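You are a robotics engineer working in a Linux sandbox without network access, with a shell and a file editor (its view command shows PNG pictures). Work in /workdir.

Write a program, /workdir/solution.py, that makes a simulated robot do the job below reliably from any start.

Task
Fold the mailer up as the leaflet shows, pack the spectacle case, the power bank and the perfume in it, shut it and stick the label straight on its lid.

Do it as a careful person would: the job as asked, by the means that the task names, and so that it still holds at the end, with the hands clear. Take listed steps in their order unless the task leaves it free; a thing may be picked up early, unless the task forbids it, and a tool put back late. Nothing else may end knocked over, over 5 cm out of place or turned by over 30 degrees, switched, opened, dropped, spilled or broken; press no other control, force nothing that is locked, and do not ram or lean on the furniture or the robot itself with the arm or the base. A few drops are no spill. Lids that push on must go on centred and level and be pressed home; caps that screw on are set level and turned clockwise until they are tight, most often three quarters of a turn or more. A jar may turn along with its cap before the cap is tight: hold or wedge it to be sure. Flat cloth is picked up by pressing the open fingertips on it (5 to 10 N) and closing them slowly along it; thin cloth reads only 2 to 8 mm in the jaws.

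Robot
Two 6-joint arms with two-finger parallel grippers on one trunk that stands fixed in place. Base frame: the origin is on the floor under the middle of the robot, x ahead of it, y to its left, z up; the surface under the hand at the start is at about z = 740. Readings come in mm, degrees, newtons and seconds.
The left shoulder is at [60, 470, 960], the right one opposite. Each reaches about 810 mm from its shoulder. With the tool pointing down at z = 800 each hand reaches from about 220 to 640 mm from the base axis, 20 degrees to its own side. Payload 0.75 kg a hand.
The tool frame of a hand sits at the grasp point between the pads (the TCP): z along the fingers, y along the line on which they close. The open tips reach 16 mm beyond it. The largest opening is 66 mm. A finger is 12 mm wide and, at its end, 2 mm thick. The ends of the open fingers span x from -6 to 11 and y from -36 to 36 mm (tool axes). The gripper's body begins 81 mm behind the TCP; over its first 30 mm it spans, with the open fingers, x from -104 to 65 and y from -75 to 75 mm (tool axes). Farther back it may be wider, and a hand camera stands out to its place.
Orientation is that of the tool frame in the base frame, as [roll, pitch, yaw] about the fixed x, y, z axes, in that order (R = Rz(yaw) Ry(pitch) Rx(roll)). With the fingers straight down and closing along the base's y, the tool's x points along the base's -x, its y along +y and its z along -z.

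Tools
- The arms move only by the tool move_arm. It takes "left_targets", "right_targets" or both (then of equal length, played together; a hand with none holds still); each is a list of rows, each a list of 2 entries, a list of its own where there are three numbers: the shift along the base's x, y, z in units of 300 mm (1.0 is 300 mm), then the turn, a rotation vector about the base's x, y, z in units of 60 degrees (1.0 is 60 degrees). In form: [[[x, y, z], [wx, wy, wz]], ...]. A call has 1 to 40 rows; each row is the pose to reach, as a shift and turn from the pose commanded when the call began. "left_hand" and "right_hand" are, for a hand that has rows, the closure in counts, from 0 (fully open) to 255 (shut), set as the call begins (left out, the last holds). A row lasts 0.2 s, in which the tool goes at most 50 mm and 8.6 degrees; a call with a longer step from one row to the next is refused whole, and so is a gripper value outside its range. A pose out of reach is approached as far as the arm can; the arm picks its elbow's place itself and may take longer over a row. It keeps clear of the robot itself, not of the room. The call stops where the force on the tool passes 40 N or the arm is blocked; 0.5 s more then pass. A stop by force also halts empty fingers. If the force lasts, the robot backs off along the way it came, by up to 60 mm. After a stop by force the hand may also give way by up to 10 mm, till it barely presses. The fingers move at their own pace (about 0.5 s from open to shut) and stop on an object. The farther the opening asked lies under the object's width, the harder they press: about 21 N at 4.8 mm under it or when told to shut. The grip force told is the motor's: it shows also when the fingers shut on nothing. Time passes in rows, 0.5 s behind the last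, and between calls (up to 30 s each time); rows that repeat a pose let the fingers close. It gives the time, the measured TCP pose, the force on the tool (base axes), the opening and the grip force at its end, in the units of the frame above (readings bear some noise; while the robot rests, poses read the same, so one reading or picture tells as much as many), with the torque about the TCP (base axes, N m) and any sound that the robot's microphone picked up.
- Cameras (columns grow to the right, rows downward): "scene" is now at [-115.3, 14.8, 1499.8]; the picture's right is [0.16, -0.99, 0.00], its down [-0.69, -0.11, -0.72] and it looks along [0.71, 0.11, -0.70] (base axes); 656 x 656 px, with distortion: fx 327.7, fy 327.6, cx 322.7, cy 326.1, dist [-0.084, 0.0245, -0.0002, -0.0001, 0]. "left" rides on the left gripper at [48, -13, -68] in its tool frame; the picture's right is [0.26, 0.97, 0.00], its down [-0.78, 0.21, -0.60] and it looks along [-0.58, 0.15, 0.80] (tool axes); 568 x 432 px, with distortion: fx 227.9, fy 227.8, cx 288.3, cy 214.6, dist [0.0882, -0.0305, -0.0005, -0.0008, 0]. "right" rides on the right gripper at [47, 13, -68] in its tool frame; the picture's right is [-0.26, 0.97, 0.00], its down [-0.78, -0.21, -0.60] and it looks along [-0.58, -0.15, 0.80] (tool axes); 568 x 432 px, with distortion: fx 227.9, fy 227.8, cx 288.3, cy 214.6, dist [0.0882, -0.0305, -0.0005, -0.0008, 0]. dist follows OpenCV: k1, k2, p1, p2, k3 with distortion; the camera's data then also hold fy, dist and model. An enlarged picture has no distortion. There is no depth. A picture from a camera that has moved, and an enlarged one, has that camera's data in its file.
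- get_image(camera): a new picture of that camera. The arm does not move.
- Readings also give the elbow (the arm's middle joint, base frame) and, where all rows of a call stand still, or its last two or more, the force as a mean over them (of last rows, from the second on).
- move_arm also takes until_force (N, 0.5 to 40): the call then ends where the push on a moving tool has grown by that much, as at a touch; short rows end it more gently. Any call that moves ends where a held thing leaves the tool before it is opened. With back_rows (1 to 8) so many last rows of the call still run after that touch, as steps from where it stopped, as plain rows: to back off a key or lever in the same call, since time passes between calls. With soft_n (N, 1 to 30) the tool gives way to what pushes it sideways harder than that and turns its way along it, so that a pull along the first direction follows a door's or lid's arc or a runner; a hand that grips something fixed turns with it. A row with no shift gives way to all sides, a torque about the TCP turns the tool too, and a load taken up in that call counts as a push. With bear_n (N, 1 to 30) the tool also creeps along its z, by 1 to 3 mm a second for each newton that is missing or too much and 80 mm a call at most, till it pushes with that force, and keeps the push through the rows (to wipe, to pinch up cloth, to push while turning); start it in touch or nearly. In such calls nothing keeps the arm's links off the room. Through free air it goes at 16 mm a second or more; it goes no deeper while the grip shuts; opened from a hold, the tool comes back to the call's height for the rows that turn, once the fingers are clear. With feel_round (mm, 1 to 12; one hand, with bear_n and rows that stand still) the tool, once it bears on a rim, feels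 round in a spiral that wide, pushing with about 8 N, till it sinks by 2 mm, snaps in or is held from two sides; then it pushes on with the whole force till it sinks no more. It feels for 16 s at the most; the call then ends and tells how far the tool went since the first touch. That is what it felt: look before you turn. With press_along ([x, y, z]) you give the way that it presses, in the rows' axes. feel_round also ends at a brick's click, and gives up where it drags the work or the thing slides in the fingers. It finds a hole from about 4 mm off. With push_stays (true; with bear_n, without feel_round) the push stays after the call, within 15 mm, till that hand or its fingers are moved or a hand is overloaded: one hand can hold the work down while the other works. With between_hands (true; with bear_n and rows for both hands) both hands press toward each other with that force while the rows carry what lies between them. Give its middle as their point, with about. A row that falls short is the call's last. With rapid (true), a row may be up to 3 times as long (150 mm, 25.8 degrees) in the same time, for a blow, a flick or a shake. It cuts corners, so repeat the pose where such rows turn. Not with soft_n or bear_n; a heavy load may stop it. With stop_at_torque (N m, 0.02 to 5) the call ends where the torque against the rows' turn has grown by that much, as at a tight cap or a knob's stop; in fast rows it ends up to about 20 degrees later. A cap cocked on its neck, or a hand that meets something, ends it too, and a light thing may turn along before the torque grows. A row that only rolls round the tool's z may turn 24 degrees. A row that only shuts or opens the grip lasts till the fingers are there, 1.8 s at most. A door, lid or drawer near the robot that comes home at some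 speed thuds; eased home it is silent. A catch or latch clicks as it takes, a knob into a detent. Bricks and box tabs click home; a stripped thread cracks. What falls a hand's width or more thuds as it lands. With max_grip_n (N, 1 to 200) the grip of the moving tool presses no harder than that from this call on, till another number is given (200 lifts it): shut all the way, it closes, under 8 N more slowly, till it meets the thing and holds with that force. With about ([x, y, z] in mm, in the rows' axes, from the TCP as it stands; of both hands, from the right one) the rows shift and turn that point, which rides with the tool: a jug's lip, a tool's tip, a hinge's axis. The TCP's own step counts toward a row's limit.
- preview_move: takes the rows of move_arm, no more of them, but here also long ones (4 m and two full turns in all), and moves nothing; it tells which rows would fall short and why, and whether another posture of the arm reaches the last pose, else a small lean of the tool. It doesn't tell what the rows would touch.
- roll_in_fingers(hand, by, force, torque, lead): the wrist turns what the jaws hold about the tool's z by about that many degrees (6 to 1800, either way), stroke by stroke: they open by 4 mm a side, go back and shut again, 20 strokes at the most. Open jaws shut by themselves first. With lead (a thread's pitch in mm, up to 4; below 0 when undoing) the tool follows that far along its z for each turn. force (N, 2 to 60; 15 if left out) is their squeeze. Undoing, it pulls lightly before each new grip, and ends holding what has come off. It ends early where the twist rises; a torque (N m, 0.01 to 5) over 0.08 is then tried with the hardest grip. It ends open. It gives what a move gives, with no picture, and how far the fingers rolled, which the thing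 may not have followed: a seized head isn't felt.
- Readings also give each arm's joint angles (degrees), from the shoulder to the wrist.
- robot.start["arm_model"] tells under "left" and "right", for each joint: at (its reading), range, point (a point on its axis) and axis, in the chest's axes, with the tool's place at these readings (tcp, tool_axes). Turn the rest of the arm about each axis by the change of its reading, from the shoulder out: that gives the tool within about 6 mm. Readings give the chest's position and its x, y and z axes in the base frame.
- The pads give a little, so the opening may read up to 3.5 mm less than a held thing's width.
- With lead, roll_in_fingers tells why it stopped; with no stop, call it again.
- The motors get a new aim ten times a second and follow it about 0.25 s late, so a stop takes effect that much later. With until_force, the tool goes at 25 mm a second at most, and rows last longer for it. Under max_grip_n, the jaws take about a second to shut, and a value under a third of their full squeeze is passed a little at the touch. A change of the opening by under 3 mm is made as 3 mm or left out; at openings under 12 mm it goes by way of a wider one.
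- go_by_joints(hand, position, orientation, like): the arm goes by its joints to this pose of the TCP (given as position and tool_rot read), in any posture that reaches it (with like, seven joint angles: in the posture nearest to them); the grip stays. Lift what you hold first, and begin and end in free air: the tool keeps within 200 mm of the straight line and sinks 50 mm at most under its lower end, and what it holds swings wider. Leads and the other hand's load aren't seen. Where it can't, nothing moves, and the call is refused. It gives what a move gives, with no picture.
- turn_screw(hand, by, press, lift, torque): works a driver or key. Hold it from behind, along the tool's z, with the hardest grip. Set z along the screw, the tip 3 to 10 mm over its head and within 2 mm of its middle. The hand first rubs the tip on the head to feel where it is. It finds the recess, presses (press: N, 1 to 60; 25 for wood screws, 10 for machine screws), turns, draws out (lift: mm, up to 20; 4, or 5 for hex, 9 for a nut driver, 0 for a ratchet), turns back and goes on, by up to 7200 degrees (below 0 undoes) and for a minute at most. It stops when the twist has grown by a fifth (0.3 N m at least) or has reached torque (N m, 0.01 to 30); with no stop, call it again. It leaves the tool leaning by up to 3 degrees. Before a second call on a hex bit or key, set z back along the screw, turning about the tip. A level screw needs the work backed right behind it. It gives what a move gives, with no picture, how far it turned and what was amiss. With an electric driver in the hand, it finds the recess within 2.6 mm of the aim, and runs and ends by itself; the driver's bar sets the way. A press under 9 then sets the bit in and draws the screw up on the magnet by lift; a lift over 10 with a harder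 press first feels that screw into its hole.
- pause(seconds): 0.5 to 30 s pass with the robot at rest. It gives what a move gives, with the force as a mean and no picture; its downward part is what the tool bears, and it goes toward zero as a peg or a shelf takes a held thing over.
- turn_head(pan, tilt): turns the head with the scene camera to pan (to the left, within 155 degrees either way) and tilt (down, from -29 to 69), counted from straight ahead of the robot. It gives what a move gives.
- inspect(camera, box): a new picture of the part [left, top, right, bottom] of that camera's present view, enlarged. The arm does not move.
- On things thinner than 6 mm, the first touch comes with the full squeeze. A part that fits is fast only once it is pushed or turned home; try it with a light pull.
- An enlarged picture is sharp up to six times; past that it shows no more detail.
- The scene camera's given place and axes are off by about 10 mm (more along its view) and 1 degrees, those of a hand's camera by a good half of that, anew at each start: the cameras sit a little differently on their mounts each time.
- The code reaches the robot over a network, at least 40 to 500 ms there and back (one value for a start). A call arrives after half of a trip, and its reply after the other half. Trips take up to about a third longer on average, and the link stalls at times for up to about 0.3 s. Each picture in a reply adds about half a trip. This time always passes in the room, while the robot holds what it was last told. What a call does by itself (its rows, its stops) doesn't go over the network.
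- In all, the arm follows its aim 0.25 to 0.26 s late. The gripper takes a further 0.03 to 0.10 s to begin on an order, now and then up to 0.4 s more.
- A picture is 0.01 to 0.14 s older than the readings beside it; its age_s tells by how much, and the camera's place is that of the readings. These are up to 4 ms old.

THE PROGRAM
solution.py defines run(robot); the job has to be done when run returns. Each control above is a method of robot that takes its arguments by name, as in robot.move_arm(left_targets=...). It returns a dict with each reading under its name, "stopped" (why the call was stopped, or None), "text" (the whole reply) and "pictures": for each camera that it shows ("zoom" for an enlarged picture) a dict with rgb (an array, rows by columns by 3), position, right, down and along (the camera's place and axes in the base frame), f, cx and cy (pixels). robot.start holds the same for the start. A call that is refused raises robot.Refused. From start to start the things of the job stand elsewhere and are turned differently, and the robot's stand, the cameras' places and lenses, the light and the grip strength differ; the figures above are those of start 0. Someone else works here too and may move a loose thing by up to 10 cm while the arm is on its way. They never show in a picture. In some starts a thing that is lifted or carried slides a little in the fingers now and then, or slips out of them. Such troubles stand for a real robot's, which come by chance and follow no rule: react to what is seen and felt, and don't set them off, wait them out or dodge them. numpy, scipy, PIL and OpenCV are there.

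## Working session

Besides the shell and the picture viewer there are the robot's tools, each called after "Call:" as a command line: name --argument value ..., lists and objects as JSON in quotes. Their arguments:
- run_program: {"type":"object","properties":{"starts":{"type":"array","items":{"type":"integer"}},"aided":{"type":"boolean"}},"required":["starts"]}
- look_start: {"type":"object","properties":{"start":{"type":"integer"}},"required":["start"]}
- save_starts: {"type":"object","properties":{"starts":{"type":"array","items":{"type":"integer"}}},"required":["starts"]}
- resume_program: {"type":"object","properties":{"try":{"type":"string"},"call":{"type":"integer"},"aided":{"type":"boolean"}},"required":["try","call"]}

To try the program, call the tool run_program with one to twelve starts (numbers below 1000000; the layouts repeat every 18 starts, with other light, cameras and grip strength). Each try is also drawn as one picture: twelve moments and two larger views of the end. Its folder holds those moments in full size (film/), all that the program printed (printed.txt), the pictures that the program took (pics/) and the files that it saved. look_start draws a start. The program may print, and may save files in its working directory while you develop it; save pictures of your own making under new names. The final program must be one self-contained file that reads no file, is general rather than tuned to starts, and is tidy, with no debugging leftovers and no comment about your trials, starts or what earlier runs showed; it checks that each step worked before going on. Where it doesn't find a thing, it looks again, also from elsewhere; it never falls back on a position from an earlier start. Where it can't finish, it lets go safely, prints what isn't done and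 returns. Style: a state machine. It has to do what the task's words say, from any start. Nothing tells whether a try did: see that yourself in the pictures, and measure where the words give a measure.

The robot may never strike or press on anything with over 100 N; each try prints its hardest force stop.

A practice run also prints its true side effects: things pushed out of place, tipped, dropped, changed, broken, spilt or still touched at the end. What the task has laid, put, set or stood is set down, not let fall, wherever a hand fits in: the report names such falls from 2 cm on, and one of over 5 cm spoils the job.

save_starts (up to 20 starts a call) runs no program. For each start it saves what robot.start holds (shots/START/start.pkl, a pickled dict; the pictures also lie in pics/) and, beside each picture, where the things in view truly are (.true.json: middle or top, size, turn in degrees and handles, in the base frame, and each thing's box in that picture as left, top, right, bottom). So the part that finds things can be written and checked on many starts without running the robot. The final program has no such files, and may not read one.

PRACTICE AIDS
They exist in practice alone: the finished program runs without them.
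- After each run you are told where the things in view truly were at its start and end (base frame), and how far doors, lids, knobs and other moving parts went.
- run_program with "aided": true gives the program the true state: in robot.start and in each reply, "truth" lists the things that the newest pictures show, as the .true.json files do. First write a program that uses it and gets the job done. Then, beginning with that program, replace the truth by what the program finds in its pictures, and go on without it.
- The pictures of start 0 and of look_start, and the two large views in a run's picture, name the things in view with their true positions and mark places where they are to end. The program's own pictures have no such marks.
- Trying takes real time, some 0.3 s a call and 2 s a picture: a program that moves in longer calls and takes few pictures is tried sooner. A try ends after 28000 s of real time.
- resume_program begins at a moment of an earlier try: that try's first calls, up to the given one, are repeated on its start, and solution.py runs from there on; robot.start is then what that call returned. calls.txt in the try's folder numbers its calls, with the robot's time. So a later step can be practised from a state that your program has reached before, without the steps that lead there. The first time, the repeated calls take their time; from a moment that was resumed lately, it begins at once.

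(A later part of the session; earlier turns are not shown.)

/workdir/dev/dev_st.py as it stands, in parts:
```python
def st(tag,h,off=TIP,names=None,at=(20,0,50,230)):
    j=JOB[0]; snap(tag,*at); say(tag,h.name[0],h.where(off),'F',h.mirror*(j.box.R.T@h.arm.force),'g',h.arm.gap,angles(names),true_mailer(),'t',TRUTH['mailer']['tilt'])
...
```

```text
truly, at the start (base frame, mm): mailer middle [349.0, 44.0, 741.0], turned -104.0 degrees; spectacle case middle [306.0, 334.0, 753.0], turned -75.0 degrees; mailer inside top [353.0, 43.0, 743.0], turned -104.0 degrees; power bank middle [323.0, 476.0, 750.0], turned -71.0 degrees; perfume middle [502.0, 343.0, 753.0], turned 135.0 degrees; label middle [390.0, -415.0, 815.0], turned -93.0 degrees; mailer right outer wall middle [317.0, -82.0, 741.0], turned to -0.0 degrees (shut 90.0, open 0.0); mailer back wall middle [437.0, 21.0, 741.0], turned to -0.0 degrees (shut 90.0, open 0.0); mailer right back ear middle [405.0, -96.0, 741.0], turned to 0.0 degrees (shut 90.0, open 0.0); mailer right wall top middle [308.0, -116.0, 741.0], turned to 0.0 degrees (shut 90.0, open 0.0); mailer front wall middle [261.0, 66.0, 741.0], turned to 0.0 degrees (shut 90.0, open 0.0); mailer right front ear middle [232.0, -51.0, 741.0], turned to -0.0 degrees (shut 90.0, open 0.0); mailer right inner wall middle [300.0, -149.0, 741.0], turned to 0.0 degrees (shut 90.0, open 0.0); mailer lid middle [523.0, -1.0, 741.0], turned to -0.0 degrees (shut 90.0, open 0.0); mailer right lid wing middle [496.0, -108.0, 741.0], turned to 0.0 degrees (shut 90.0, open 0.0); mailer left outer wall middle [381.0, 170.0, 741.0], turned to -0.0 degrees (shut 90.0, open 0.0)
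truly, at the end (base frame, mm): mailer middle [367.0, 54.0, 741.0], turned -89.0 degrees; label middle [366.0, 39.0, 804.0], turned -89.0 degrees; label feeder middle [440.0, -418.0, 777.0], turned -93.0 degrees; facecloth middle [353.0, 684.0, 761.0], its own corners [[367.0, 680.0, 742.0], [345.0, 587.0, 743.0], [307.0, 558.0, 744.0], [319.0, 815.0, 743.0]], 29% lying open; mailer left wall top middle [365.0, 149.0, 805.0], turned to 80.6 degrees (shut 90.0, open 0.0); mailer left outer wall middle [365.0, 152.0, 773.0], turned to 89.6 degrees (shut 90.0, open 0.0); mailer left inner wall middle [366.0, 145.0, 775.0], turned to 98.7 degrees (shut 90.0, open 0.0); mailer left lid wing middle [367.0, 139.0, 779.0], turned to 95.8 degrees (shut 90.0, open 0.0)
truly, parts that move: mailer right outer wall turns from 90 (shut) to 0 (open) degrees: -0 at the start, -4.4 to 90.4 on the way, 89.6 at the end; mailer back wall turns from 90 (shut) to 0 (open) degrees: -0 at the start, -0 to 100.1 on the way, 90.8 at the end; mailer right back ear turns from 90 (shut) to 0 (open) degrees: 0 at the start, -1.4 to 159.4 on the way, 89.5 at the end; mailer right wall top turns from 90 (shut) to 0 (open) degrees: 0 at the start, -0.5 to 97.9 on the way, 80.5 at the end; mailer front wall turns from 90 (shut) to 0 (open) degrees: 0 at the start, 0 to 161.4 on the way, 89.4 at the end; mailer right front ear turns from 90 (shut) to 0 (open) degrees: -0 at the start, -78.3 to 158.2 on the way, 89.5 at the end; mailer right inner wall turns from 90 (shut) to 0 (open) degrees: 0 at the start, -0.1 to 109.8 on the way, 98.8 at the end; mailer lid turns from 90 (shut) to 0 (open) degrees: -0 at the start, -20.2 to 91.5 on the way, 91.5 at the end
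The mailer is folded, packed, shut and labelled.

start 120: the program ran to its end; ended at 1259 s after 713 calls; force stops 0; side effects: none; picture: runs/104_start120/film.png
truly, at the start (base frame, mm): mailer middle [276.0, -5.0, 741.0], turned -111.0 degrees; spectacle case middle [269.0, 399.0, 753.0], turned 73.0 degrees; mailer inside top [279.0, -7.0, 743.0], turned -111.0 degrees; power bank middle [377.0, 296.0, 750.0], turned -68.0 degrees; perfume middle [478.0, 317.0, 753.0], turned 19.0 degrees; label middle [338.0, -317.0, 815.0], turned -95.0 degrees; mailer back wall middle [360.0, -38.0, 741.0], turned to -0.0 degrees (shut 90.0, open 0.0); mailer front wall middle [192.0, 27.0, 741.0], turned to 0.0 degrees (shut 90.0, open 0.0); mailer left outer wall middle [323.0, 116.0, 741.0], turned to -0.0 degrees (shut 90.0, open 0.0); mailer left back ear middle [403.0, 75.0, 741.0], turned to 0.0 degrees (shut 90.0, open 0.0); mailer right outer wall middle [228.0, -127.0, 741.0], turned to -0.0 degrees (shut 90.0, open 0.0); mailer left front ear middle [236.0, 140.0, 741.0], turned to -0.0 degrees (shut 90.0, open 0.0); mailer right back ear middle [315.0, -151.0, 741.0], turned to 0.0 degrees (shut 90.0, open 0.0); mailer left wall top middle [335.0, 148.0, 741.0], turned to 0.0 degrees (shut 90.0, open 0.0); mailer left inner wall middle [348.0, 180.0, 741.0], turned to 0.0 degrees (shut 90.0, open 0.0); mailer right front ear middle [149.0, -86.0, 741.0], turned to -0.0 degrees (shut 90.0, open 0.0)
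truly, at the end (base frame, mm): mailer middle [366.0, 52.0, 741.0], turned -91.0 degrees; label middle [364.0, 32.0, 804.0], turned -90.0 degrees; label feeder middle [388.0, -321.0, 777.0], turned -95.0 degrees; mailer left wall top middle [368.0, 147.0, 805.0], turned to 81.4 degrees (shut 90.0, open 0.0); mailer left outer wall middle [368.0, 150.0, 773.0], turned to 89.6 degrees (shut 90.0, open 0.0); facecloth middle [303.0, 734.0, 761.0], its own corners [[317.0, 730.0, 742.0], [295.0, 637.0, 743.0], [257.0, 608.0, 744.0], [269.0, 866.0, 743.0]], 29% lying open; mailer left inner wall middle [368.0, 143.0, 775.0], turned to 97.9 degrees (shut 90.0, open 0.0); mailer left lid wing middle [369.0, 138.0, 779.0], turned to 93.0 degrees (shut 90.0, open 0.0); basket middle [505.0, 685.0, 756.0], turned -90.0 degrees
truly, parts that move: mailer back wall turns from 90 (shut) to 0 (open) degrees: -0 at the start, -0 to 99.5 on the way, 90.8 at the end; mailer front wall turns from 90 (shut) to 0 (open) degrees: 0 at the start, 0 to 161.5 on the way, 89.4 at the end; mailer left outer wall turns from 90 (shut) to 0 (open) degrees: -0 at the start, -0 to 90.5 on the way, 89.6 at the end; mailer left back ear turns from 90 (shut) to 0 (open) degrees: 0 at the start, 0 to 172 on the way, 89.5 at the end; mailer right outer wall turns from 90 (shut) to 0 (open) degrees: -0 at the start, -3.6 to 90.4 on the way, 89.6 at the end; mailer left front ear turns from 90 (shut) to 0 (open) degrees: -0 at the start, -78.9 to 159.1 on the way, 89.5 at the end; mailer right back ear turns from 90 (shut) to 0 (open) degrees: 0 at the start, 0 to 162.8 on the way, 89.5 at the end; mailer left wall top turns from 90 (shut) to 0 (open) degrees: 0 at the start, 0 to 97.9 on the way, 81.4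 at the end
The mailer is folded, packed, shut and labelled.

start 121: the program ran to its end; ended at 1183 s after 634 calls; force stops 0; side effects: none; picture: runs/104_start121/film.png
truly, at the start (base frame, mm): mailer middle [326.0, -34.0, 741.0], turned -72.0 degrees; spectacle case middle [337.0, 348.0, 753.0], turned 132.0 degrees; mailer inside top [330.0, -32.0, 743.0], turned -72.0 degrees; power bank middle [473.0, 287.0, 750.0], turned -10.0 degrees; perfume middle [461.0, 374.0, 753.0], turned 42.0 degrees; label middle [500.0, -374.0, 815.0], turned -80.0 degrees; mailer right outer wall middle [368.0, -157.0, 741.0], turned to -0.0 degrees (shut 90.0, open 0.0); mailer back wall middle [413.0, -5.0, 741.0], turned to -0.0 degrees (shut 90.0, open 0.0); mailer front wall middle [241.0, -62.0, 741.0], turned to 0.0 degrees (shut 90.0, open 0.0); mailer right back ear middle [449.0, -120.0, 741.0], turned to 0.0 degrees (shut 90.0, open 0.0); mailer right wall top middle [379.0, -190.0, 741.0], turned to 0.0 degrees (shut 90.0, open 0.0); mailer right front ear middle [280.0, -177.0, 741.0], turned to -0.0 degrees (shut 90.0, open 0.0); mailer right inner wall middle [389.0, -223.0, 741.0], turned to 0.0 degrees (shut 90.0, open 0.0); mailer left lid wing middle [462.0, 128.0, 741.0], turned to 0.0 degrees (shut 90.0, open 0.0); mailer left outer wall middle [285.0, 90.0, 741.0], turned to -0.0 degrees (shut 90.0, open 0.0); mailer lid middle [497.0, 23.0, 741.0], turned to -0.0 degrees (shut 90.0, open 0.0)
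truly, at the end (base frame, mm): mailer middle [367.0, 52.0, 741.0], turned -90.0 degrees; label middle [367.0, 36.0, 804.0], turned -89.0 degrees; mailer left wall top middle [367.0, 147.0, 805.0], turned to 79.3 degrees (shut 90.0, open 0.0); label feeder middle [549.0, -365.0, 777.0], turned -80.0 degrees; mailer left outer wall middle [367.0, 150.0, 773.0], turned to 89.7 degrees (shut 90.0, open 0.0); mailer left inner wall middle [367.0, 143.0, 775.0], turned to 99.9 degrees (shut 90.0, open 0.0); mailer left lid wing middle [368.0, 137.0, 779.0], turned to 94.1 degrees (shut 90.0, open 0.0); facecloth middle [353.0, 734.0, 761.0], its own corners [[367.0, 730.0, 742.0], [345.0, 637.0, 743.0], [307.0, 608.0, 744.0], [319.0, 865.0, 743.0]], 29% lying open
truly, parts that move: mailer right outer wall turns from 90 (shut) to 0 (open) degrees: -0 at the start, -5.6 to 90.4 on the way, 89.6 at the end; mailer back wall turns from 90 (shut) to 0 (open) degrees: -0 at the start, -0 to 97.9 on the way, 90.8 at the end; mailer front wall turns from 90 (shut) to 0 (open) degrees: 0 at the start, 0 to 161.5 on the way, 89.4 at the end; mailer right back ear turns from 90 (shut) to 0 (open) degrees: 0 at the start, -2.8 to 161.6 on the way, 89.5 at the end; mailer right wall top turns from 90 (shut) to 0 (open) degrees: 0 at the start, -0.7 to 98.3 on the way, 82.4 at the end; mailer right front ear turns from 90 (shut) to 0 (open) degrees: -0 at the start, -78.9 to 159.9 on the way, 89.5 at the end; mailer right inner wall turns from 90 (shut) to 0 (open) degrees: 0 at the start, -0.2 to 104.8 on the way, 96.9 at the end; mailer left lid wing turns from 90 (shut) to 0 (open) degrees: 0 at the start, 0 to 172 on the way, 94.1 at the end
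The mailer is folded, packed, shut and labelled.
```

```bash
cd /workdir/dev
cat > st.sh <<'E'
#!/bin/bash
# st.sh RUN_startN "from pattern" lines
sed 's/[a-z]*=[-0-9]*? //g' ../runs/$1/out.txt | grep -m1 -A${3:-40} "$2" | sed 's/\(rbe\|rfe\|lbe\|lfe\|row\|low\|riw\|liw\|lwt\|rwt\)=[0-9]* //g; s/  */ /g' | cut -c1-${4:-170}
E
chmod +x st.sh; for s in 112 117 118; do echo "### $s"; ./st.sh 104_start$s "## .. fold the tuck" 38; done
```

```text
### 112
## 22 fold the tuck 1186.5 fw=89 llw=94 lid=-3 tf=-1
 rim [ -9.5 102. 56.3]
 rolled 99 l [ 34.1 67.8 180.1] F [-0.3 -0.8 2.1] g 1.9 llw=94 lid=12 rlw=93 tf=77 [406. 66. -1.] t 1
 see 100 [396. 62.9 -1.2] [-1. -4.1 -0.4] 0.000 lid=3/2? tuck=48/40 tilt 0
## checkpoint 23 689 1216.5
## 23 shut the lid 1216.5 fw=90 llw=94 rlw=93 tf=40
 above l [ 65.6 -23.8 206.1] F [-4.3 3.7 0.2] g 61.8
 miss [-4.4 -1. 1.7] [-1.3 0. 0.5] rim [-37.3 107.9 50.5]
 steer(20, 53) 101 l [ 18.3 -23. 179.3] F [ 6.8 -6. 1.8] g 57.6 fw=90 llw=94 lid=23 rlw=93 tf=46 [397. 67. -1.] t 0
 miss [-0.5 -0.8 1.3] [-1.5 0. 0.9] rim [-35.1 108.3 51.3]
 steer(42, 61) 102 l [-26.1 -23.2 137.8] F [ 0.9 -1. 2.4] g 57.8 fw=90 llw=94 lid=48 rlw=93 tf=47 [397. 67. -1.] t 0
 miss [0.5 0.6 1.9] [-1.3 0. 1.5] rim [-38.8 106.6 50.4]
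 steer(46, 80) 103 l [-29.6 -24.6 124.4] F [ 1.7 -3.3 1. ] g 50.7 fw=90 llw=94 lid=57 rlw=93 tf=51 [405. 67. 0.] t 0
 miss [-2. -1.1 3.6] [-1.9 0. 2.6] rim [-40.7 106.8 49.4]
 steer(46, 92) 104 l [-24.7 -22.9 119.7] F [ 0.5 -4.4 0.2] g 47.1 fw=90 llw=94 lid=60 rlw=93 tf=52 [414. 69. 1.] t 0
 miss [-4. -2.2 2.7] [-3.1 0. 3.4] rim [-40.8 106.7 49.5]
 steer(46, 104) 105 l [-19.7 -21.8 118.3] F [ 1.6 -5.4 0.5] g 42.2 fw=90 llw=94 lid=62 rlw=93 tf=51 [424. 69. 1.] t 0
 miss [-2.5 -0.5 0.9] [-3.9 0. 3.6] rim [-39.7 106.7 50. ]
 steer(47, 113) 106 l [-19.5 -23.5 117.2] F [ 1.4 -3.5 1.3] g 38.4 fw=90 llw=94 lid=64 rlw=93 tf=51 [428. 68. 1.] t 0
 miss [-2.9 -0.2 -0.5] [-4.7 0. 3.5] rim [-38.6 108.1 50.3]
 steer(53, 113) 107 l [-24.3 -23.8 109.8] F [ 1.4 -3.4 0.4] g 38.2 fw=90 llw=94 lid=68 rlw=93 tf=48 [428. 68. 1.] t 0
 miss [-2.6 1. -2.7] [-5.5 0. 2.7] rim [-38. 107.5 50.7]
 steer(59, 112) 108 l [-29.1 -25. 102.7] F [-0.5 -0. 2.5] g 38.2 fw=90 llw=94 lid=72 rlw=93 tf=48 [428. 68. 1.] t 0
 miss [-0.5 2. -0.9] [-5.7 0. 2.4] rim [-36.4 109. 50.4]
 steer(64, 110) 109 l [-34.6 -26. 92.9] F [-1. -1.8 2.7] g 38.2 fw=90 llw=94 lid=75 rlw=93 tf=47 [428. 68. 1.] t 0
 miss [-0.4 1.7 -0.9] [-5.8 0. 2.1] rim [-36.2 109.4 50.2]
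 steer(68, 107) 110 l [-37.4 -25.7 86.3] F [ 0.6 -0.3 2.4] g 41.0 fw=90 llw=94 lid=78 rlw=93 tf=47 [428. 68. 1.] t 0
 miss [-0.2 1.3 0.4] [-5.9 0. 2.2] rim [-36. 109.3 50.4]
 steer(71, 104) 111 l [-39.6 -25.3 79.9] F [ 0.3 -0.1 3.3] g 41.0 fw=90 llw=94 lid=80 rlw=93 tf=47 [428. 68. 1.] t 0
 miss [-0.5 0.9 -0.1] [-6. 0. 2.2] rim [-35.6 109. 50.6]
 steer(73, 101) 112 l [-40.6 -24.9 77. ] F [ 0. -0.1 2.8] g 44.1 fw=90 lid=81 rlw=93 tf=47 [428. 68. 1.] t 0
 turned l [-48.7 -22.6 79.5] F [-3.5 3.7 2. ] g 43.9
 down l [-31.6 -20.2 80. ] F [ 2.4 -4.4 -0.4] g 65.9
 down l [-33.1 -20.7 70.5] F [-0.9 0.7 7.2] g 65.9
 down l [-39.7 -24. 61.2] F [-2. -0.2 7.1] g 65.7
 down l [-44. -24.5 54.7] F [-3. -0.7 10.1] g 65.5
 lid share 0.4 -30
TROUBLE shut the lid: the lid has sprung open
 trouble 114 l [-25. 237.1 158.3] F [ 1. 0.1 -2.1] g 65.9 fw=91 llw=93 lid=53 tf=40 [441. 72. -1.] t 0
### 117
## 21 fold the tuck 1022.4 llw=97 lid=-4 rlw=96 tf=-1
 rim [-4.6 96. 67.4]
 rolled 89 l [ 30.2 65.1 179.5] F [0.3 0.9 0.9] g 2.2 llw=97 lid=1 rlw=96 tf=91 [354. 56. 0.] t 0
 see 90 [361.7 52.6 -0.7] [ 7.7 -3.4 -0.7] 0.000 lid=2/-2 tuck=47/48? tilt 0
## checkpoint 22 567 1053.3
## 22 shut the lid 1053.3 bw=90 fw=90 llw=97 lid=-2 rlw=96 tf=48?
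 above l [ 68.3 -24.5 207.6] F [-2.2 2.1 -0.1] g 61.8
 miss [-1.7 -1.1 0.6] [-0.5 0. 0.2] rim [-5.2 96.4 67.2]
 steer(20, 53) 91 l [ 15.6 -22.9 180.4] F [ 6.2 -4.7 0.8] g 57.7 fw=90 llw=97 lid=17 rlw=96 tf=57 [354. 56. 0.] t 0
 miss [-0.1 -0.7 0.7] [-0.5 0. 0.4] rim [-5.2 96.6 67.2]
 steer(42, 61) 92 l [-26.5 -23.3 138.4] F [0.7 0.7 3.2] g 57.8 fw=90 llw=97 lid=40 rlw=96 tf=64 [354. 56. 0.] t 0
 miss [ 2. 0.1 -2. ] [ 0.1 0. -0.2] rim [-5.2 96.8 67.1]
 steer(46, 80) 93 l [-31.1 -24.1 128.3] F [ 0.9 -4.7 2. ] g 51.4 fw=90 llw=97 lid=45 rlw=96 tf=76 [354. 56. 0.] t 0
 miss [ 1.6 0.3 -0.4] [ 0.5 0. -0.3] rim [-5.2 97.3 67.3]
 steer(46, 92) 94 l [-28.3 -24.3 123.8] F [-0. -4.9 2.7] g 47.8 fw=90 llw=97 lid=46 rlw=96 tf=90 [354. 56. 0.] t 0
 miss [-4. -3.1 0.3] [-0.7 0. -0.2] rim [-17.8 101.2 51.8]
 steer(46, 104) 95 l [-19.6 -20.9 120.6] F [-0.1 -4.3 0.9] g 42.8 fw=90 llw=97 lid=48 rlw=96 tf=91 [370. 60. 1.] t 0
 miss [-4.2 -3.2 1.6] [-1.9 0. 0.2] rim [-18.7 101.2 50.3]
 steer(47, 113) 96 l [-17.8 -20.8 116.6] F [-0.3 -1.2 2.1] g 38.2 fw=90 llw=97 lid=51 rlw=96 tf=93 [374. 60. 2.] t 0
 miss [-2.5 -2.4 -2.7] [-2.7 0. -0.6] rim [-16.5 103. 50. ]
 steer(53, 113) 97 l [-24.7 -21.6 112. ] F [-1.8 -0.7 4.1] g 38.0 fw=90 llw=97 lid=56 rlw=96 tf=85 [376. 60. 2.] t 0
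 miss [-0.4 -2. 2.1] [-2.8 0. 0. ] rim [-16.5 103.7 49.5]
 steer(59, 112) 98 l [-31.3 -22. 98. ] F [-0.9 0.2 2.2] g 38.2 fw=90 llw=97 lid=64 rlw=96 tf=81 [376. 60. 2.] t 0
 miss [-0.2 -2.1 -0.5] [-2.9 0. -0.1] rim [-16.3 103.6 49.5]
 steer(64, 110) 99 l [-34.9 -21.9 92.4] F [-0.3 -0.6 3.3] g 37.9 fw=90 llw=97 lid=67 rlw=96 tf=78 [376. 60. 2.] t 0
 miss [-1.9 -2.2 0.8] [-3.4 0. 0.1] rim [-16.1 103.3 49.7]
 steer(68, 107) 100 l [-35.9 -21.8 84.5] F [-0.9 0.2 2.6] g 40.9 fw=90 llw=97 lid=71 rlw=96 tf=77 [376. 60. 2.] t 0
 miss [-1.6 -1.7 -1.2] [-3.9 0. -0.2] rim [-14.4 102.1 50.8]
 steer(71, 104) 101 l [-38.1 -22.3 81.5] F [-1.3 0.5 3.1] g 40.9 fw=90 llw=97 lid=73 rlw=96 tf=73 [376. 60. 2.] t 0
 miss [-0.8 -2.3 -1.3] [-4.1 0. -0.6] rim [-12.6 104.2 50.1]
 steer(73, 101) 102 l [-40.4 -21.7 78.2] F [-1.2 -0.4 2.3] g 43.8 fw=90 llw=97 lid=74 rlw=96 tf=70 [376. 60. 2.] t 0
 turned l [-47.4 -21.2 84.9] F [-0. 3.2 2.2] g 44.2
 down l [-32.6 -19.9 85. ] F [ 3.5 -4.5 -0.8] g 66.0
 down l [-33.8 -20.5 73. ] F [ 1.2 -0.5 2.8] g 66.0
 down l [-33.4 -20.4 69.6] F [-2. 4.4 15.3] g 65.8
 down l [-33.4 -20.4 68.7] F [-2.7 5.9 20.8] g 66.0
 lid share 0.6 -50
TROUBLE shut the lid: the lid has sprung open
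 trouble 104 l [-19.7 249.1 161.1] F [ 0.6 -0.4 -1.4] g 66.0 fw=91 llw=97 lid=53 tf=43 [380. 66. -1.] t 0
### 118
## 21 fold the tuck 1002.7 llw=93 lid=-3 rlw=93 tf=-1
 rim [-5.5 95.6 66.4]
 rolled 95 l [ 30.1 65.9 177.9] F [0.2 0.9 2. ] g 2.1 llw=93 lid=2 rlw=93 tf=91 [356. 53. 0.] t 0
 see 96 [370.4 56.6 0.5] [14.4 3.6 0.5] 0.000 lid=2/-1 tuck=46/47? tilt 0
## checkpoint 22 636 1030.6
## 22 shut the lid 1030.6 bw=90 fw=90 llw=93 lid=-1 rlw=93 tf=47?
 above l [ 67.9 -24.1 208.1] F [-2.5 0.9 0.1] g 61.7
 miss [-3.5 -1.8 -0.1] [-1.1 0. -0. ] rim [-6.9 96. 66.3]
 steer(20, 53) 97 l [ 17.4 -22.2 181.1] F [ 6.8 -5.5 0.7] g 58.5 fw=90 llw=93 lid=16 rlw=93 tf=58 [356. 53. 0.] t 0
 miss [ 0.3 -1.1 -0.3] [-1. 0. -0.1] rim [-6.9 96. 66.4]
 steer(42, 61) 98 l [-26.8 -22.9 139.4] F [0.2 1.2 4.5] g 55.8 fw=90 llw=93 lid=38 rlw=93 tf=65 [356. 53. 0.] t 0
 miss [ 1.4 -0.6 0.2] [-0.5 0. -0.1] rim [-6.8 96.1 66.4]
 steer(46, 80) 99 l [-30.6 -23.4 126.1] F [ 0.6 -3. 2.2] g 51.1 fw=90 llw=93 lid=45 rlw=93 tf=76 [356. 53. 0.] t 0
 miss [ 0.8 -0.6 0.1] [-0.3 0. -0. ] rim [-6.6 96.1 66.1]
 steer(46, 92) 100 l [-27.5 -23.4 123.3] F [-0.5 -4.5 2.2] g 47.6 fw=90 llw=93 lid=45 rlw=93 tf=90 [356. 53. 0.] t 0
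 miss [-5.3 -4.2 0.9] [-1.9 0. 0.2] rim [-15.8 98. 55.2]
 steer(46, 104) 101 l [-18.4 -19.8 120.1] F [ 0.6 -4.2 0.8] g 43.1 fw=90 llw=93 lid=46 rlw=92 tf=95 [368. 56. 0.] t 0
 miss [-2.6 -3.3 1.7] [-2.7 0. 0.8] rim [-14.5 99. 53.8]
 steer(47, 113) 102 l [-19.4 -20.7 116.5] F [-0.6 -3.3 0.7] g 38.5 fw=90 llw=93 lid=50 rlw=92 tf=97 [370. 55. 1.] t 0
 miss [-2.9 -2.7 -1.6] [-3.5 0. 0.3] rim [-12.3 101.2 53.3]
 steer(53, 113) 103 l [-24.3 -21.3 110.9] F [-1.9 0.4 3.9] g 38.4 fw=90 llw=93 lid=54 rlw=92 tf=92 [372. 54. 1.] t 0
 miss [-1.3 -2. 2.4] [-3.9 0. 1. ] rim [-12.3 102.2 52.6]
 steer(59, 112) 104 l [-30.5 -22. 97.6] F [-1.1 -0.4 3.3] g 38.8 fw=90 llw=93 lid=62 rlw=92 tf=87 [373. 54. 1.] t 0
 miss [-1.4 -1.7 1.1] [-4.4 0. 1.3] rim [-12.1 102. 52.6]
 steer(64, 110) 105 l [-33.7 -22.3 90.9] F [-0.5 -0.7 3.4] g 38.7 fw=90 llw=93 lid=66 rlw=92 tf=84 [374. 54. 1.] t 0
 miss [-1.7 -1.2 1.9] [-4.9 0. 1.9] rim [-10.4 101.7 53.7]
 steer(68, 107) 106 l [-36.1 -22.8 83.4] F [-0.4 0.5 3. ] g 41.6 fw=90 llw=93 lid=71 rlw=92 tf=78 [375. 54. 1.] t 0
 miss [-1.4 0.4 -0.1] [-5.3 0. 1.9] rim [ -9.7 103.4 52.7]
 steer(71, 104) 107 l [-38.3 -24.4 80.4] F [-1.5 -1. 2.1] g 41.6 fw=90 llw=93 lid=72 rlw=92 tf=76 [375. 53. 2.] t 0
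 miss [ 0.3 0.5 -0.7] [-5.2 0. 1.7] rim [ -9.2 102.9 53.3]
 steer(73, 101) 108 l [-41.4 -24.5 77.6] F [-1. -0.1 2.3] g 41.6 fw=90 llw=93 lid=74 rlw=92 tf=71 [375. 53. 2.] t 0
 turned l [-47.5 -20.8 81.2] F [-0.8 2.9 1.5] g 41.8
 down l [-30.9 -19.6 82.1] F [ 2.7 -5.5 -1.2] g 66.0
 down l [-33.1 -19.5 71.1] F [ 1.6 -0.2 4.8] g 66.0
 down l [-32.5 -20.6 68.4] F [-2.4 5.1 16.1] g 65.7
 down l [-32. -20.4 68.1] F [-2.4 3.5 21.8] g 66.0
 lid share 0.7 -50
TROUBLE shut the lid: the lid has sprung open
 trouble 110 l [-16.4 246. 160.7] F [-0.5 0.3 -2.2] g 65.8 fw=91 llw=92 lid=53 tf=43 [378. 56. 0.] t 0
```

```bash
cd /workdir/dev && for s in 112 117 118; do echo "### $s"; ./st.sh 104_start$s "TROUBLE shut" 60 | grep -v "miss\|down\|turned" | cut -c1-140; done; grep -h "   rim\|lid share" ../runs/104_*/out.txt | tr '\n' ' '; for s in 111 113 114 115 116 119 120 121; do grep "miss.*rim" ../runs/104_start$s/out.txt | sed -n '1p;6p;12p' | sed 's/.*rim//' | tr '\n' ' '; echo; done
```

```text
### 112
TROUBLE shut the lid: the lid has sprung open
 trouble 114 l [-25. 237.1 158.3] F [ 1. 0.1 -2.1] g 65.9 fw=91 llw=93 lid=53 tf=40 [441. 72. -1.] t 0
 see 115 [419. 67.9 -1.2] [-22. -4.1 -0.1] 0.115 lid=35/53 tuck=109/40 tilt 0
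 see 116 [431.5 67.3 -1.1] [-9.5 -4.7 -0. ] 0.035 lid=39/53 tuck=4/40 tilt 0
## checkpoint 24 738 1289.5
## 24 fold the tuck 1289.5 fw=91 llw=93 lid=53 tf=40
 rim [-6.7 94.8 65.5]
 rolled 117 l [-40.2 68.1 137. ] F [-5.8 4.1 3.8] g 0.0 llw=93 rlw=93 tf=47 [444. 71. -3.] t 0
 see 118 [443.2 66.1 -2.8] [-0.8 -4.9 0.1] 0.000 lid=57/53 tuck=15/40? tilt 0
TROUBLE fold the tuck: the tuck crease stands at 15 degrees
 trouble 119 l [-57.9 140. 154. ] F [ 2.4 -0.2 -2.9] g 16.0 fw=91 llw=93 lid=53 rlw=93 [444. 71. -3.] t 0
 see 120 [443.1 65.8 -2.9] [-0.9 -5.2 -0.3] 0.000 lid=53/53 tuck=32/40 tilt 0
## checkpoint 25 764 1335.9
## 25 fold the tuck 1335.9 fw=91 llw=93 lid=53 tf=40
## checkpoint 26 765 1337.2
## 26 shut the lid 1337.2 fw=91 llw=93 lid=53 tf=40
 rim [-7.1 93.9 65.8]
 above l [-34.8 -24.8 143.3] F [0.1 0.2 1. ] g 63.1
 steer(53, 40) 121 l [-37.2 -21.7 130.1] F [-4.8 3.1 -0.4] g 60.0 fw=91 llw=93 lid=55 rlw=93 tf=40 [444. 71. -3.] t 0
 steer(53, 48) 122 l [-38.4 -23.2 124.5] F [-4. 2.8 -0.1] g 60.0 fw=91 llw=93 lid=57 rlw=93 tf=40 [444. 71. -3.] t 0
 steer(53, 80) 123 l [-32.2 -22.1 110.1] F [ 3.1 -5.2 -0.7] g 51.1 fw=91 llw=93 lid=70 rlw=93 tf=42 [444. 71. -3.] t 0
 steer(53, 92) 124 l [-26.4 -21.1 109.5] F [ 2.9 -5.9 -0.2] g 47.1 fw=91 llw=93 lid=73 rlw=93 tf=40 [444. 71. -3.] t 0
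 steer(53, 104) 125 l [-22.1 -20.7 111.4] F [ 3. -5.4 -0.4] g 42.2 fw=91 llw=93 lid=72 rlw=93 tf=40 [444. 71. -3.] t 0
 steer(53, 113) 126 l [-23.6 -24.3 109.7] F [ 3.3 -4.6 -1.3] g 38.0 fw=91 llw=93 lid=73 rlw=93 tf=40 [444. 71. -3.] t 0
 steer(53, 113) 127 l [-23.7 -24.1 109.9] F [ 3.2 -3.3 -1.1] g 38.0 fw=91 llw=93 lid=73 rlw=93 tf=40 [444. 71. -3.] t 0
 steer(59, 112) 128 l [-28. -24. 103.4] F [ 1.3 -1.1 2.4] g 37.8 fw=91 llw=93 lid=77 rlw=93 tf=40 [444. 71. -3.] t 0
 steer(64, 110) 129 l [-31.6 -24. 94.8] F [ 0.7 -2. 3.4] g 37.8 bw=91 fw=91 lid=83 rlw=93 tf=40 [444. 71. -3.] t 0
 steer(68, 107) 130 l [-33.8 -23.8 87.9] F [0.2 0.6 4.6] g 40.7 bw=91 fw=91 lid=87 rlw=93 tf=37 [444. 71. -3.] t 0
 steer(71, 104) 131 l [-33.5 -23.9 87.7] F [-1.3 2.3 10.4] g 42.6 bw=91 fw=91 lid=87 rlw=93 tf=31 [444. 71. -3.] t 0
 steer(73, 101) 132 l [-34. -23.8 87.2] F [ 1.1 1. 14.8] g 42.0 bw=91 fw=91 lid=87 rlw=93 tf=30 [444. 71. -3.] t 0
 lid share 1.0 -60
TROUBLE shut the lid: the lid has sprung open
 trouble 134 l [-33.4 233.7 158. ] F [ 4.5 -0.5 -1.1] g 65.9 fw=91 llw=93 lid=55 tf=35 [444. 71. -3.] t 0
END shut the lid fw=91 llw=93 lid=55 tf=35
real 2425 robot 1409.3 calls 816
### 117
TROUBLE shut the lid: the lid has sprung open
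 trouble 104 l [-19.7 249.1 161.1] F [ 0.6 -0.4 -1.4] g 66.0 fw=91 llw=97 lid=53 tf=43 [380. 66. -1.] t 0
 see 105 [384.2 62.7 -1.3] [ 4.2 -3.3 -0.8] 0.000 lid=59/53 tuck=35/43 tilt 0
## checkpoint 23 617 1132.2
## 23 fold the tuck 1132.2 fw=91 llw=97 lid=53 tf=43
## checkpoint 24 618 1133.7
## 24 shut the lid 1133.7 fw=91 llw=97 lid=53 tf=43
 rim [-8.1 94.9 68.1]
 above l [-43.6 -25.1 128.8] F [-0. 0.5 0.7] g 63.0
 steer(59, 42) 106 l [-43.4 -22.7 115.4] F [ 3.6 -2.7 -0.2] g 60.0 fw=91 llw=97 lid=58 rlw=96 tf=44 [380. 66. -1.] t 0
 steer(59, 50) 107 l [-45.4 -23.4 108.7] F [ 3.6 -4.1 -1.8] g 60.0 fw=91 llw=97 lid=61 rlw=96 tf=47 [380. 66. -1.] t 0
 steer(59, 80) 108 l [-39.9 -23.6 102.6] F [-0.3 -4.3 0.3] g 51.5 fw=91 llw=97 lid=64 rlw=96 tf=70 [380. 66. -1.] t 0
 steer(59, 92) 109 l [-35.8 -23.9 101.9] F [-0.9 -3.9 -0.2] g 46.9 fw=91 llw=97 lid=65 rlw=96 tf=85 [380. 66. -1.] t 0
 steer(59, 104) 110 l [-33.2 -25.8 103.1] F [-5.9 -2.2 1.8] g 42.7 fw=91 llw=97 lid=66 rlw=96 tf=95 [380. 66. -1.] t 0
 steer(59, 113) 111 l [-34.5 -28. 101.5] F [-5.6 -1.4 3.5] g 39.4 fw=91 llw=97 lid=66 rlw=96 tf=94 [382. 66. -2.] t 0
 steer(59, 113) 112 l [-34.4 -28.4 101.3] F [-5.7 0.1 4.2] g 39.4 fw=91 llw=97 lid=66 rlw=96 tf=94 [382. 66. -2.] t 0
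 steer(59, 112) 113 l [-35.1 -26.8 99.3] F [-7.3 2.1 4.7] g 39.2 fw=91 llw=97 lid=66 rlw=96 tf=94 [382. 66. -2.] t 0
 steer(64, 110) 114 l [-29.5 -23.8 95.5] F [-6.6 0.7 5. ] g 39.5 fw=91 llw=97 lid=67 rlw=96 tf=94 [393. 67. -7.] t 0
 steer(68, 107) 115 l [-33.4 -23.3 87.4] F [-5.2 1.1 5.1] g 39.6 fw=91 llw=97 lid=71 rlw=96 tf=91 [393. 67. -7.] t 0
 steer(71, 104) 116 l [-35. -22. 81.4] F [-3.8 -0.1 4.6] g 43.1 fw=91 llw=97 lid=73 rlw=96 tf=89 [393. 67. -7.] t 0
 steer(73, 101) 117 l [-37.5 -21.4 75. ] F [-1.7 -0.1 2.8] g 43.0 fw=91 llw=97 lid=76 rlw=96 tf=85 [393. 67. -7.] t 0
 lid share 0.5 -60
TROUBLE shut the lid: the lid has sprung open
 trouble 119 l [-23.3 235.8 159.9] F [ 0.5 0. -3. ] g 65.8 bw=91 fw=91 llw=97 lid=55 tf=40 [393. 68. -8.] t 0
END shut the lid fw=91 llw=97 lid=55 tf=40
real 2099 robot 1210.2 calls 669
### 118
TROUBLE shut the lid: the lid has sprung open
 trouble 110 l [-16.4 246. 160.7] F [-0.5 0.3 -2.2] g 65.8 fw=91 llw=92 lid=53 tf=43 [378. 56. 0.] t 0
 see 111 [389.4 59.3 0.6] [11.4 3.3 0.3] 0.004 lid=58/53 tuck=21/43 tilt 0
## checkpoint 23 686 1099.1
## 23 fold the tuck 1099.1 fw=91 llw=92 lid=53 tf=43
 rim [-6.3 95.3 66.6]
 rolled 112 l [-56. 67.2 99.7] F [ 0.4 -2.6 -0.7] g 2.5 llw=92 rlw=92 tf=97 [375. 57. 2.] t 0
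 see 113 [388.1 60.6 1.3] [12.1 3.6 0.4] 0.000 lid=57/53 tuck=25/50? tilt 0
TROUBLE fold the tuck: the tuck crease stands at 25 degrees
 trouble 114 l [-64.4 136.6 121.7] F [ 1.2 -0.6 -2.8] g 16.1 llw=92 lid=53 rlw=92 [376. 57. 1.] t 0
 see 115 [388. 60. 1.2] [12. 3. 0.2] 0.002 lid=58/53 tuck=18/48 tilt 0
## checkpoint 24 715 1145.8
## 24 fold the tuck 1145.8 bw=90 fw=91 llw=92 lid=53 tf=48
 rim [-10.3 101.4 54.1]
 rolled 116 l [-57.6 64.9 96.6] F [-2.2 0.2 2. ] g 2.2 llw=92 rlw=92 tf=94 [380. 55. 1.] t 4
 see 117 [391.3 59.2 0.8] [12.3 4.2 0.3] 0.000 lid=59/53 tuck=19/49? tilt 0
TROUBLE fold the tuck: the tuck crease stands at 19 degrees
 trouble 118 l [-68.9 134.9 117.8] F [ 1.2 -0.8 -2.5] g 16.0 llw=92 lid=53 rlw=92 [379. 55. 0.] t 0
END fold the tuck bw=90 fw=91 llw=92 lid=53 tf=46
real 2208 robot 1190.8 calls 742
   rim [-3.8 96.  65.2]    lid share 0.0 -10    rim [ -9.5 102.   56.3]    lid share 0.4 -30    rim [-6.7 94.8 65.5]    rim [-7.1 93.9 65.8]    lid share 1.0 -60    rim [-3.  95.6 66.7]    lid share 0.0 -10    rim [-5.9 95.5 65.6]    lid share 0.0 -10    rim [-4.6 94.5 67.9]    lid share 0.0 -10    rim [-2.  96.2 66.5]    lid share 0.0 -10    rim [-4.6 96.  67.4]    lid share 0.6 -50    rim [-8.1 94.9 68.1]    lid share 0.5 -60    rim [-5.5 95.6 66.4]    lid share 0.7 -50    rim [-6.3 95.3 66.6]    rim [-10.3 101.4  54.1]    rim [-4.4 95.6 66.9]    lid share 0.0 -10    rim [-5.6 94.5 67.4]    lid share 0.0 -10    rim [-7.  96.5 65.8]    lid share 0.0 -10  [-3.1 96.2 65.1]  [-3.1 96.2 65. ]  [-3.1 95.9 65.2] 
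 [-3.4 96.4 66.5]  [-3.5 96.9 65.8]  [-3.3 96.3 65.8] 
 [-6.6 96.8 64.8]  [-6.6 96.8 64.6]  [-8.3 96.8 64.5] 
 [-6.  95.2 67.7]  [-6.  95.6 67.6]  [-5.9 94.8 67.6] 
 [-3.1 97.1 65.8]  [-3.1 97.3 65.9]  [-3.1 96.9 66. ] 
 [-6.4 96.3 66.9]  [-6.3 96.3 66.9]  [-6.2 96.  66.9] 
 [-5.8 95.1 67.4]  [-5.8 95.3 67.3]  [-5.6 95.1 67.3] 
 [-8.4 96.6 65.7]  [-8.3 96.5 65.7]  [-8.4 96.2 65.8] 
```

```bash
cd /workdir/dev && sed 's/[a-z]*=[-0-9]*? //g' ../runs/104_start110/out.txt | grep -m1 -A95 "## .. raise the left flap" | sed 's/\(rbe\|rfe\|row\|riw\|rwt\)=[0-9]* //g; s/  */ /g' | cut -c1-175
```

```text
## 11 raise the left flap 441.2 fw=90 lbe=87 lfe=86 rfe=86
 see 47 [390.4 -14.1 -15.3] [ 2.4 -5.1 -0.5] 0.000 back=36/35 tilt 0
 under l [ -9.2 216.3 11.4] F [-0.8 1. -3.1] g 66.0
 down l [ -8.8 215.2 12.7] F [-0.5 0.5 -3.2] g 66.0
 curled 48 l [-6.7 61.7 67.4] F [-4.6 3.9 6.1] g 65.6 bw=34 fw=90 lbe=95 lfe=90 liw=39 low=90 lwt=62 [389. -9. -15.] t 0
 see 49 [391.4 -15.4 -15.8] [ 2.4 -5.4 -0.5] 0.001 back=35/34 tilt 0
 took ear 50 r [50.8 97.9 41.4] F [-2.4 2.6 0.5] g 2.0 bw=34 fw=82 lfe=89 liw=39 low=88 lwt=66 [388. -13. -16.] t 0
 see 51 [391.2 -18.4 -15.6] [ 3.2 -5.4 -0.1] 0.008 left outer=50/88? left top=55/37 tilt 0
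## checkpoint 12 317 489.5
## 12 roll the left wall 489.5 bw=34 liw=20 lwt=37 lid=8 rfe=86
 drawn r [21.5 99. 16.9] F [-1.7 -0.8 17.7] g 2.0
 lid back 52 l [105.8 -28.5 214. ] F [-9.3 5.1 -1. ] g 0.0 bw=90 fw=81 lid=-19 tf=-3 [389. -15. -17.] t 0
 eased 53 r [ 21.8 100.8 18.6] F [-0.7 0.8 3.4] g 2.0 bw=87 fw=81 liw=19 llw=5 [389. -15. -18.] t 0
 r112 l [ -9.9 110.5 103. ] F [-4.2 1.6 1. ] g 65.6
 see 54 [393.3 -20.1 -18. ] [ 4.3 -5.1 -0.2] 0.004 lid=-3/-4? left outer=60/60 back=88/87? tilt 0
 r97 l [-11.6 75.5 98.2] F [-3.8 1.5 0.9] g 65.6
 r84 l [-11.1 60. 84.8] F [-3.6 1.1 3.1] g 65.6
 r72 55 l [-11.7 77.3 74.5] F [ 2. -3. 5.1] g 66.0 lbe=87 lfe=84 liw=35 llw=5 low=67 lwt=72 [389. -13. -18.] t 0
 r80 l [-11.9 59.6 78.9] F [-0.3 1.5 -1.7] g 65.6
 roll l [-9.2 77.3 52.2] F [ 0.5 -0.2 -0.5] g 50.6
 roll l [-8.7 78.3 41.4] F [-2.6 2. 4. ] g 42.2
 roll l [-9.3 82.3 30.1] F [-2.7 0.8 3. ] g 29.0
 roll l [-10.3 87.6 21.5] F [-4. 1. 2.1] g 18.5
 squeezed 56 l [-6.9 92.4 23.3] F [ 4.9 -3.5 -4. ] g 8.4 lbe=90 lfe=90 liw=114 low=90 lwt=66 [392. -15. -19.] t 1
 lean9 l [-6.9 93.8 24.9] F [ 4.1 -3.3 0.3] g 9.9
 lean0 l [-8.1 93.5 24.8] F [-3.4 1.4 3.9] g 8.4
 lean-9 l [-8.5 92.4 24.1] F [-5.5 3.4 13.5] g 11.0
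 lean0 l [-8.9 91.6 23.9] F [ 4.3 -4.6 2.2] g 8.4
 lean12 l [-6.4 93.5 24.8] F [ 2.6 -1.4 -0.5] g 12.3
 lean0 l [-7.7 93.8 24.3] F [-3.5 2. 4.8] g 8.4
 lean-9 l [-8.4 93.2 23.9] F [-6.3 4.9 14.8] g 11.7
 lean0 l [-9.1 91.8 23.8] F [ 5.4 -3.9 3.3] g 8.4
 lean12 l [-6.1 94. 25.4] F [ 3.7 -2.1 0.3] g 12.3
 lean0 l [-7.5 94.3 24.7] F [-3.7 2.7 4.9] g 8.6
 lean-9 l [-9.2 90.8 23.8] F [-5.2 3.6 13.1] g 11.2
 lean0 l [-9.8 90.3 23.8] F [ 4.1 -4.1 2.8] g 8.4
TROUBLE roll the left wall: the left wall's tabs do not click
 trouble 57 l [-9.8 90.3 23.8] F [ 4.1 -4.1 2.8] g 8.4 fw=83 lbe=90 lfe=90 liw=110 low=90 lwt=70 [396. -19. -19.] t 0
 see 58 [398.4 -20.4 -20. ] [ 4.4 -5.4 -0. ] 0.004 back=86/85 left outer=52/82? left top=83/43? left inner=16/64? tilt 0
## checkpoint 13 367 565.8
## 13 roll the left wall 565.8 bw=85 fw=81 lbe=87 lid=-3 tf=-2?
 drawn r [21.4 99. 15.1] F [ 2.2 -3.3 14.9] g 2.0
 lid back 59 l [106.7 -3.9 211.8] F [-9.3 4.8 0.4] g 0.0 bw=92 fw=81 lid=-22 tf=-3 [395. -17. -21.] t 0
 eased 60 r [ 22.1 100.5 18.2] F [-0.1 -1.4 3.1] g 2.0 bw=88 fw=81 llw=5 lid=-5 [396. -17. -22.] t 0
 r112 l [-11.1 107.8 99.9] F [-4.2 1.4 1.1] g 65.6
 see 61 [399.8 -22.3 -21.9] [ 3.8 -4.3 -0.2] 0.010 lid=-5/-5? left outer=54/51 back=88/87? tilt 0
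 r97 l [-12.2 75.7 95.2] F [-4.5 0.9 1.1] g 65.6
 r84 l [-10.6 62.9 80.9] F [-4.4 1.3 2.2] g 65.6
 r72 62 l [-13.5 71.5 75.6] F [ 2.2 -4.1 6.2] g 66.0 lbe=87 lfe=82 liw=70 llw=5 low=60 lwt=44 [395. -15. -22.] t 0
 r80 l [-12.4 62. 75.1] F [ 0.3 0.8 -2.4] g 65.8
 roll l [-8.3 78.1 54. ] F [ 1.8 0.5 -1.1] g 49.9
 roll l [-3.9 74.7 54.3] F [-9.3 4.3 18.6] g 42.9
 roll l [ 0.2 73.9 56.9] F [-14.8 7.5 27.2] g 39.2
 roll l [ 0.8 74.1 58.3] F [-15.1 6.8 31.6] g 38.5
 squeezed 63 l [ 4.2 77.7 58.3] F [-3.3 -1.5 19.5] g 32.6 lbe=101 lfe=108 liw=122 llw=5 low=91 lwt=-2 [402. -21. -23.] t 0
 lean9 l [ 6.3 89.8 50.3] F [ 2.6 -1.2 12. ] g 10.3
 lean0 l [ 6.8 91.4 49.2] F [-5.9 3.8 23.7] g 7.9
 lean-9 l [ 6.9 92.1 48.5] F [-2. 3. 26.5] g 9.5
 lean0 l [ 7.1 91.5 47.7] F [ 5.5 -1.7 16.9] g 8.1
 lean12 l [-6.5 93.2 23.5] F [ 5.7 -3.4 -0.4] g 12.3
 lean0 l [-7.5 94.5 23.1] F [-4.6 3. 4.6] g 8.4
 lean-9 l [-8.2 91.8 21.9] F [-6.5 4.8 13.7] g 11.0
 lean0 l [-9.9 91.2 21.3] F [ 4.1 -3.5 3. ] g 8.1
 lean12 l [-7.1 94.4 23.3] F [ 5.4 -3.3 -0.2] g 12.1
 lean0 l [-8.3 94.2 22.7] F [-5.2 2.2 4.9] g 8.4
 lean-9 l [-10.2 90.4 21.9] F [-8.8 6.1 16.7] g 10.8
 lean0 l [-10.5 90. 21.5] F [ 4.2 -4.1 3. ] g 8.1
TROUBLE roll the left wall: the left wall's tabs do not click
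 trouble 64 l [-10.5 90. 21.5] F [ 4.2 -4.1 3. ] g 8.1 fw=83 lbe=90 lfe=90 liw=119 low=90 lwt=60 [403. -22. -23.] t 0
END roll the left wall lfe=86 liw=72 lwt=29 tf=-1?
real 1242 robot 647.0 calls 419
```

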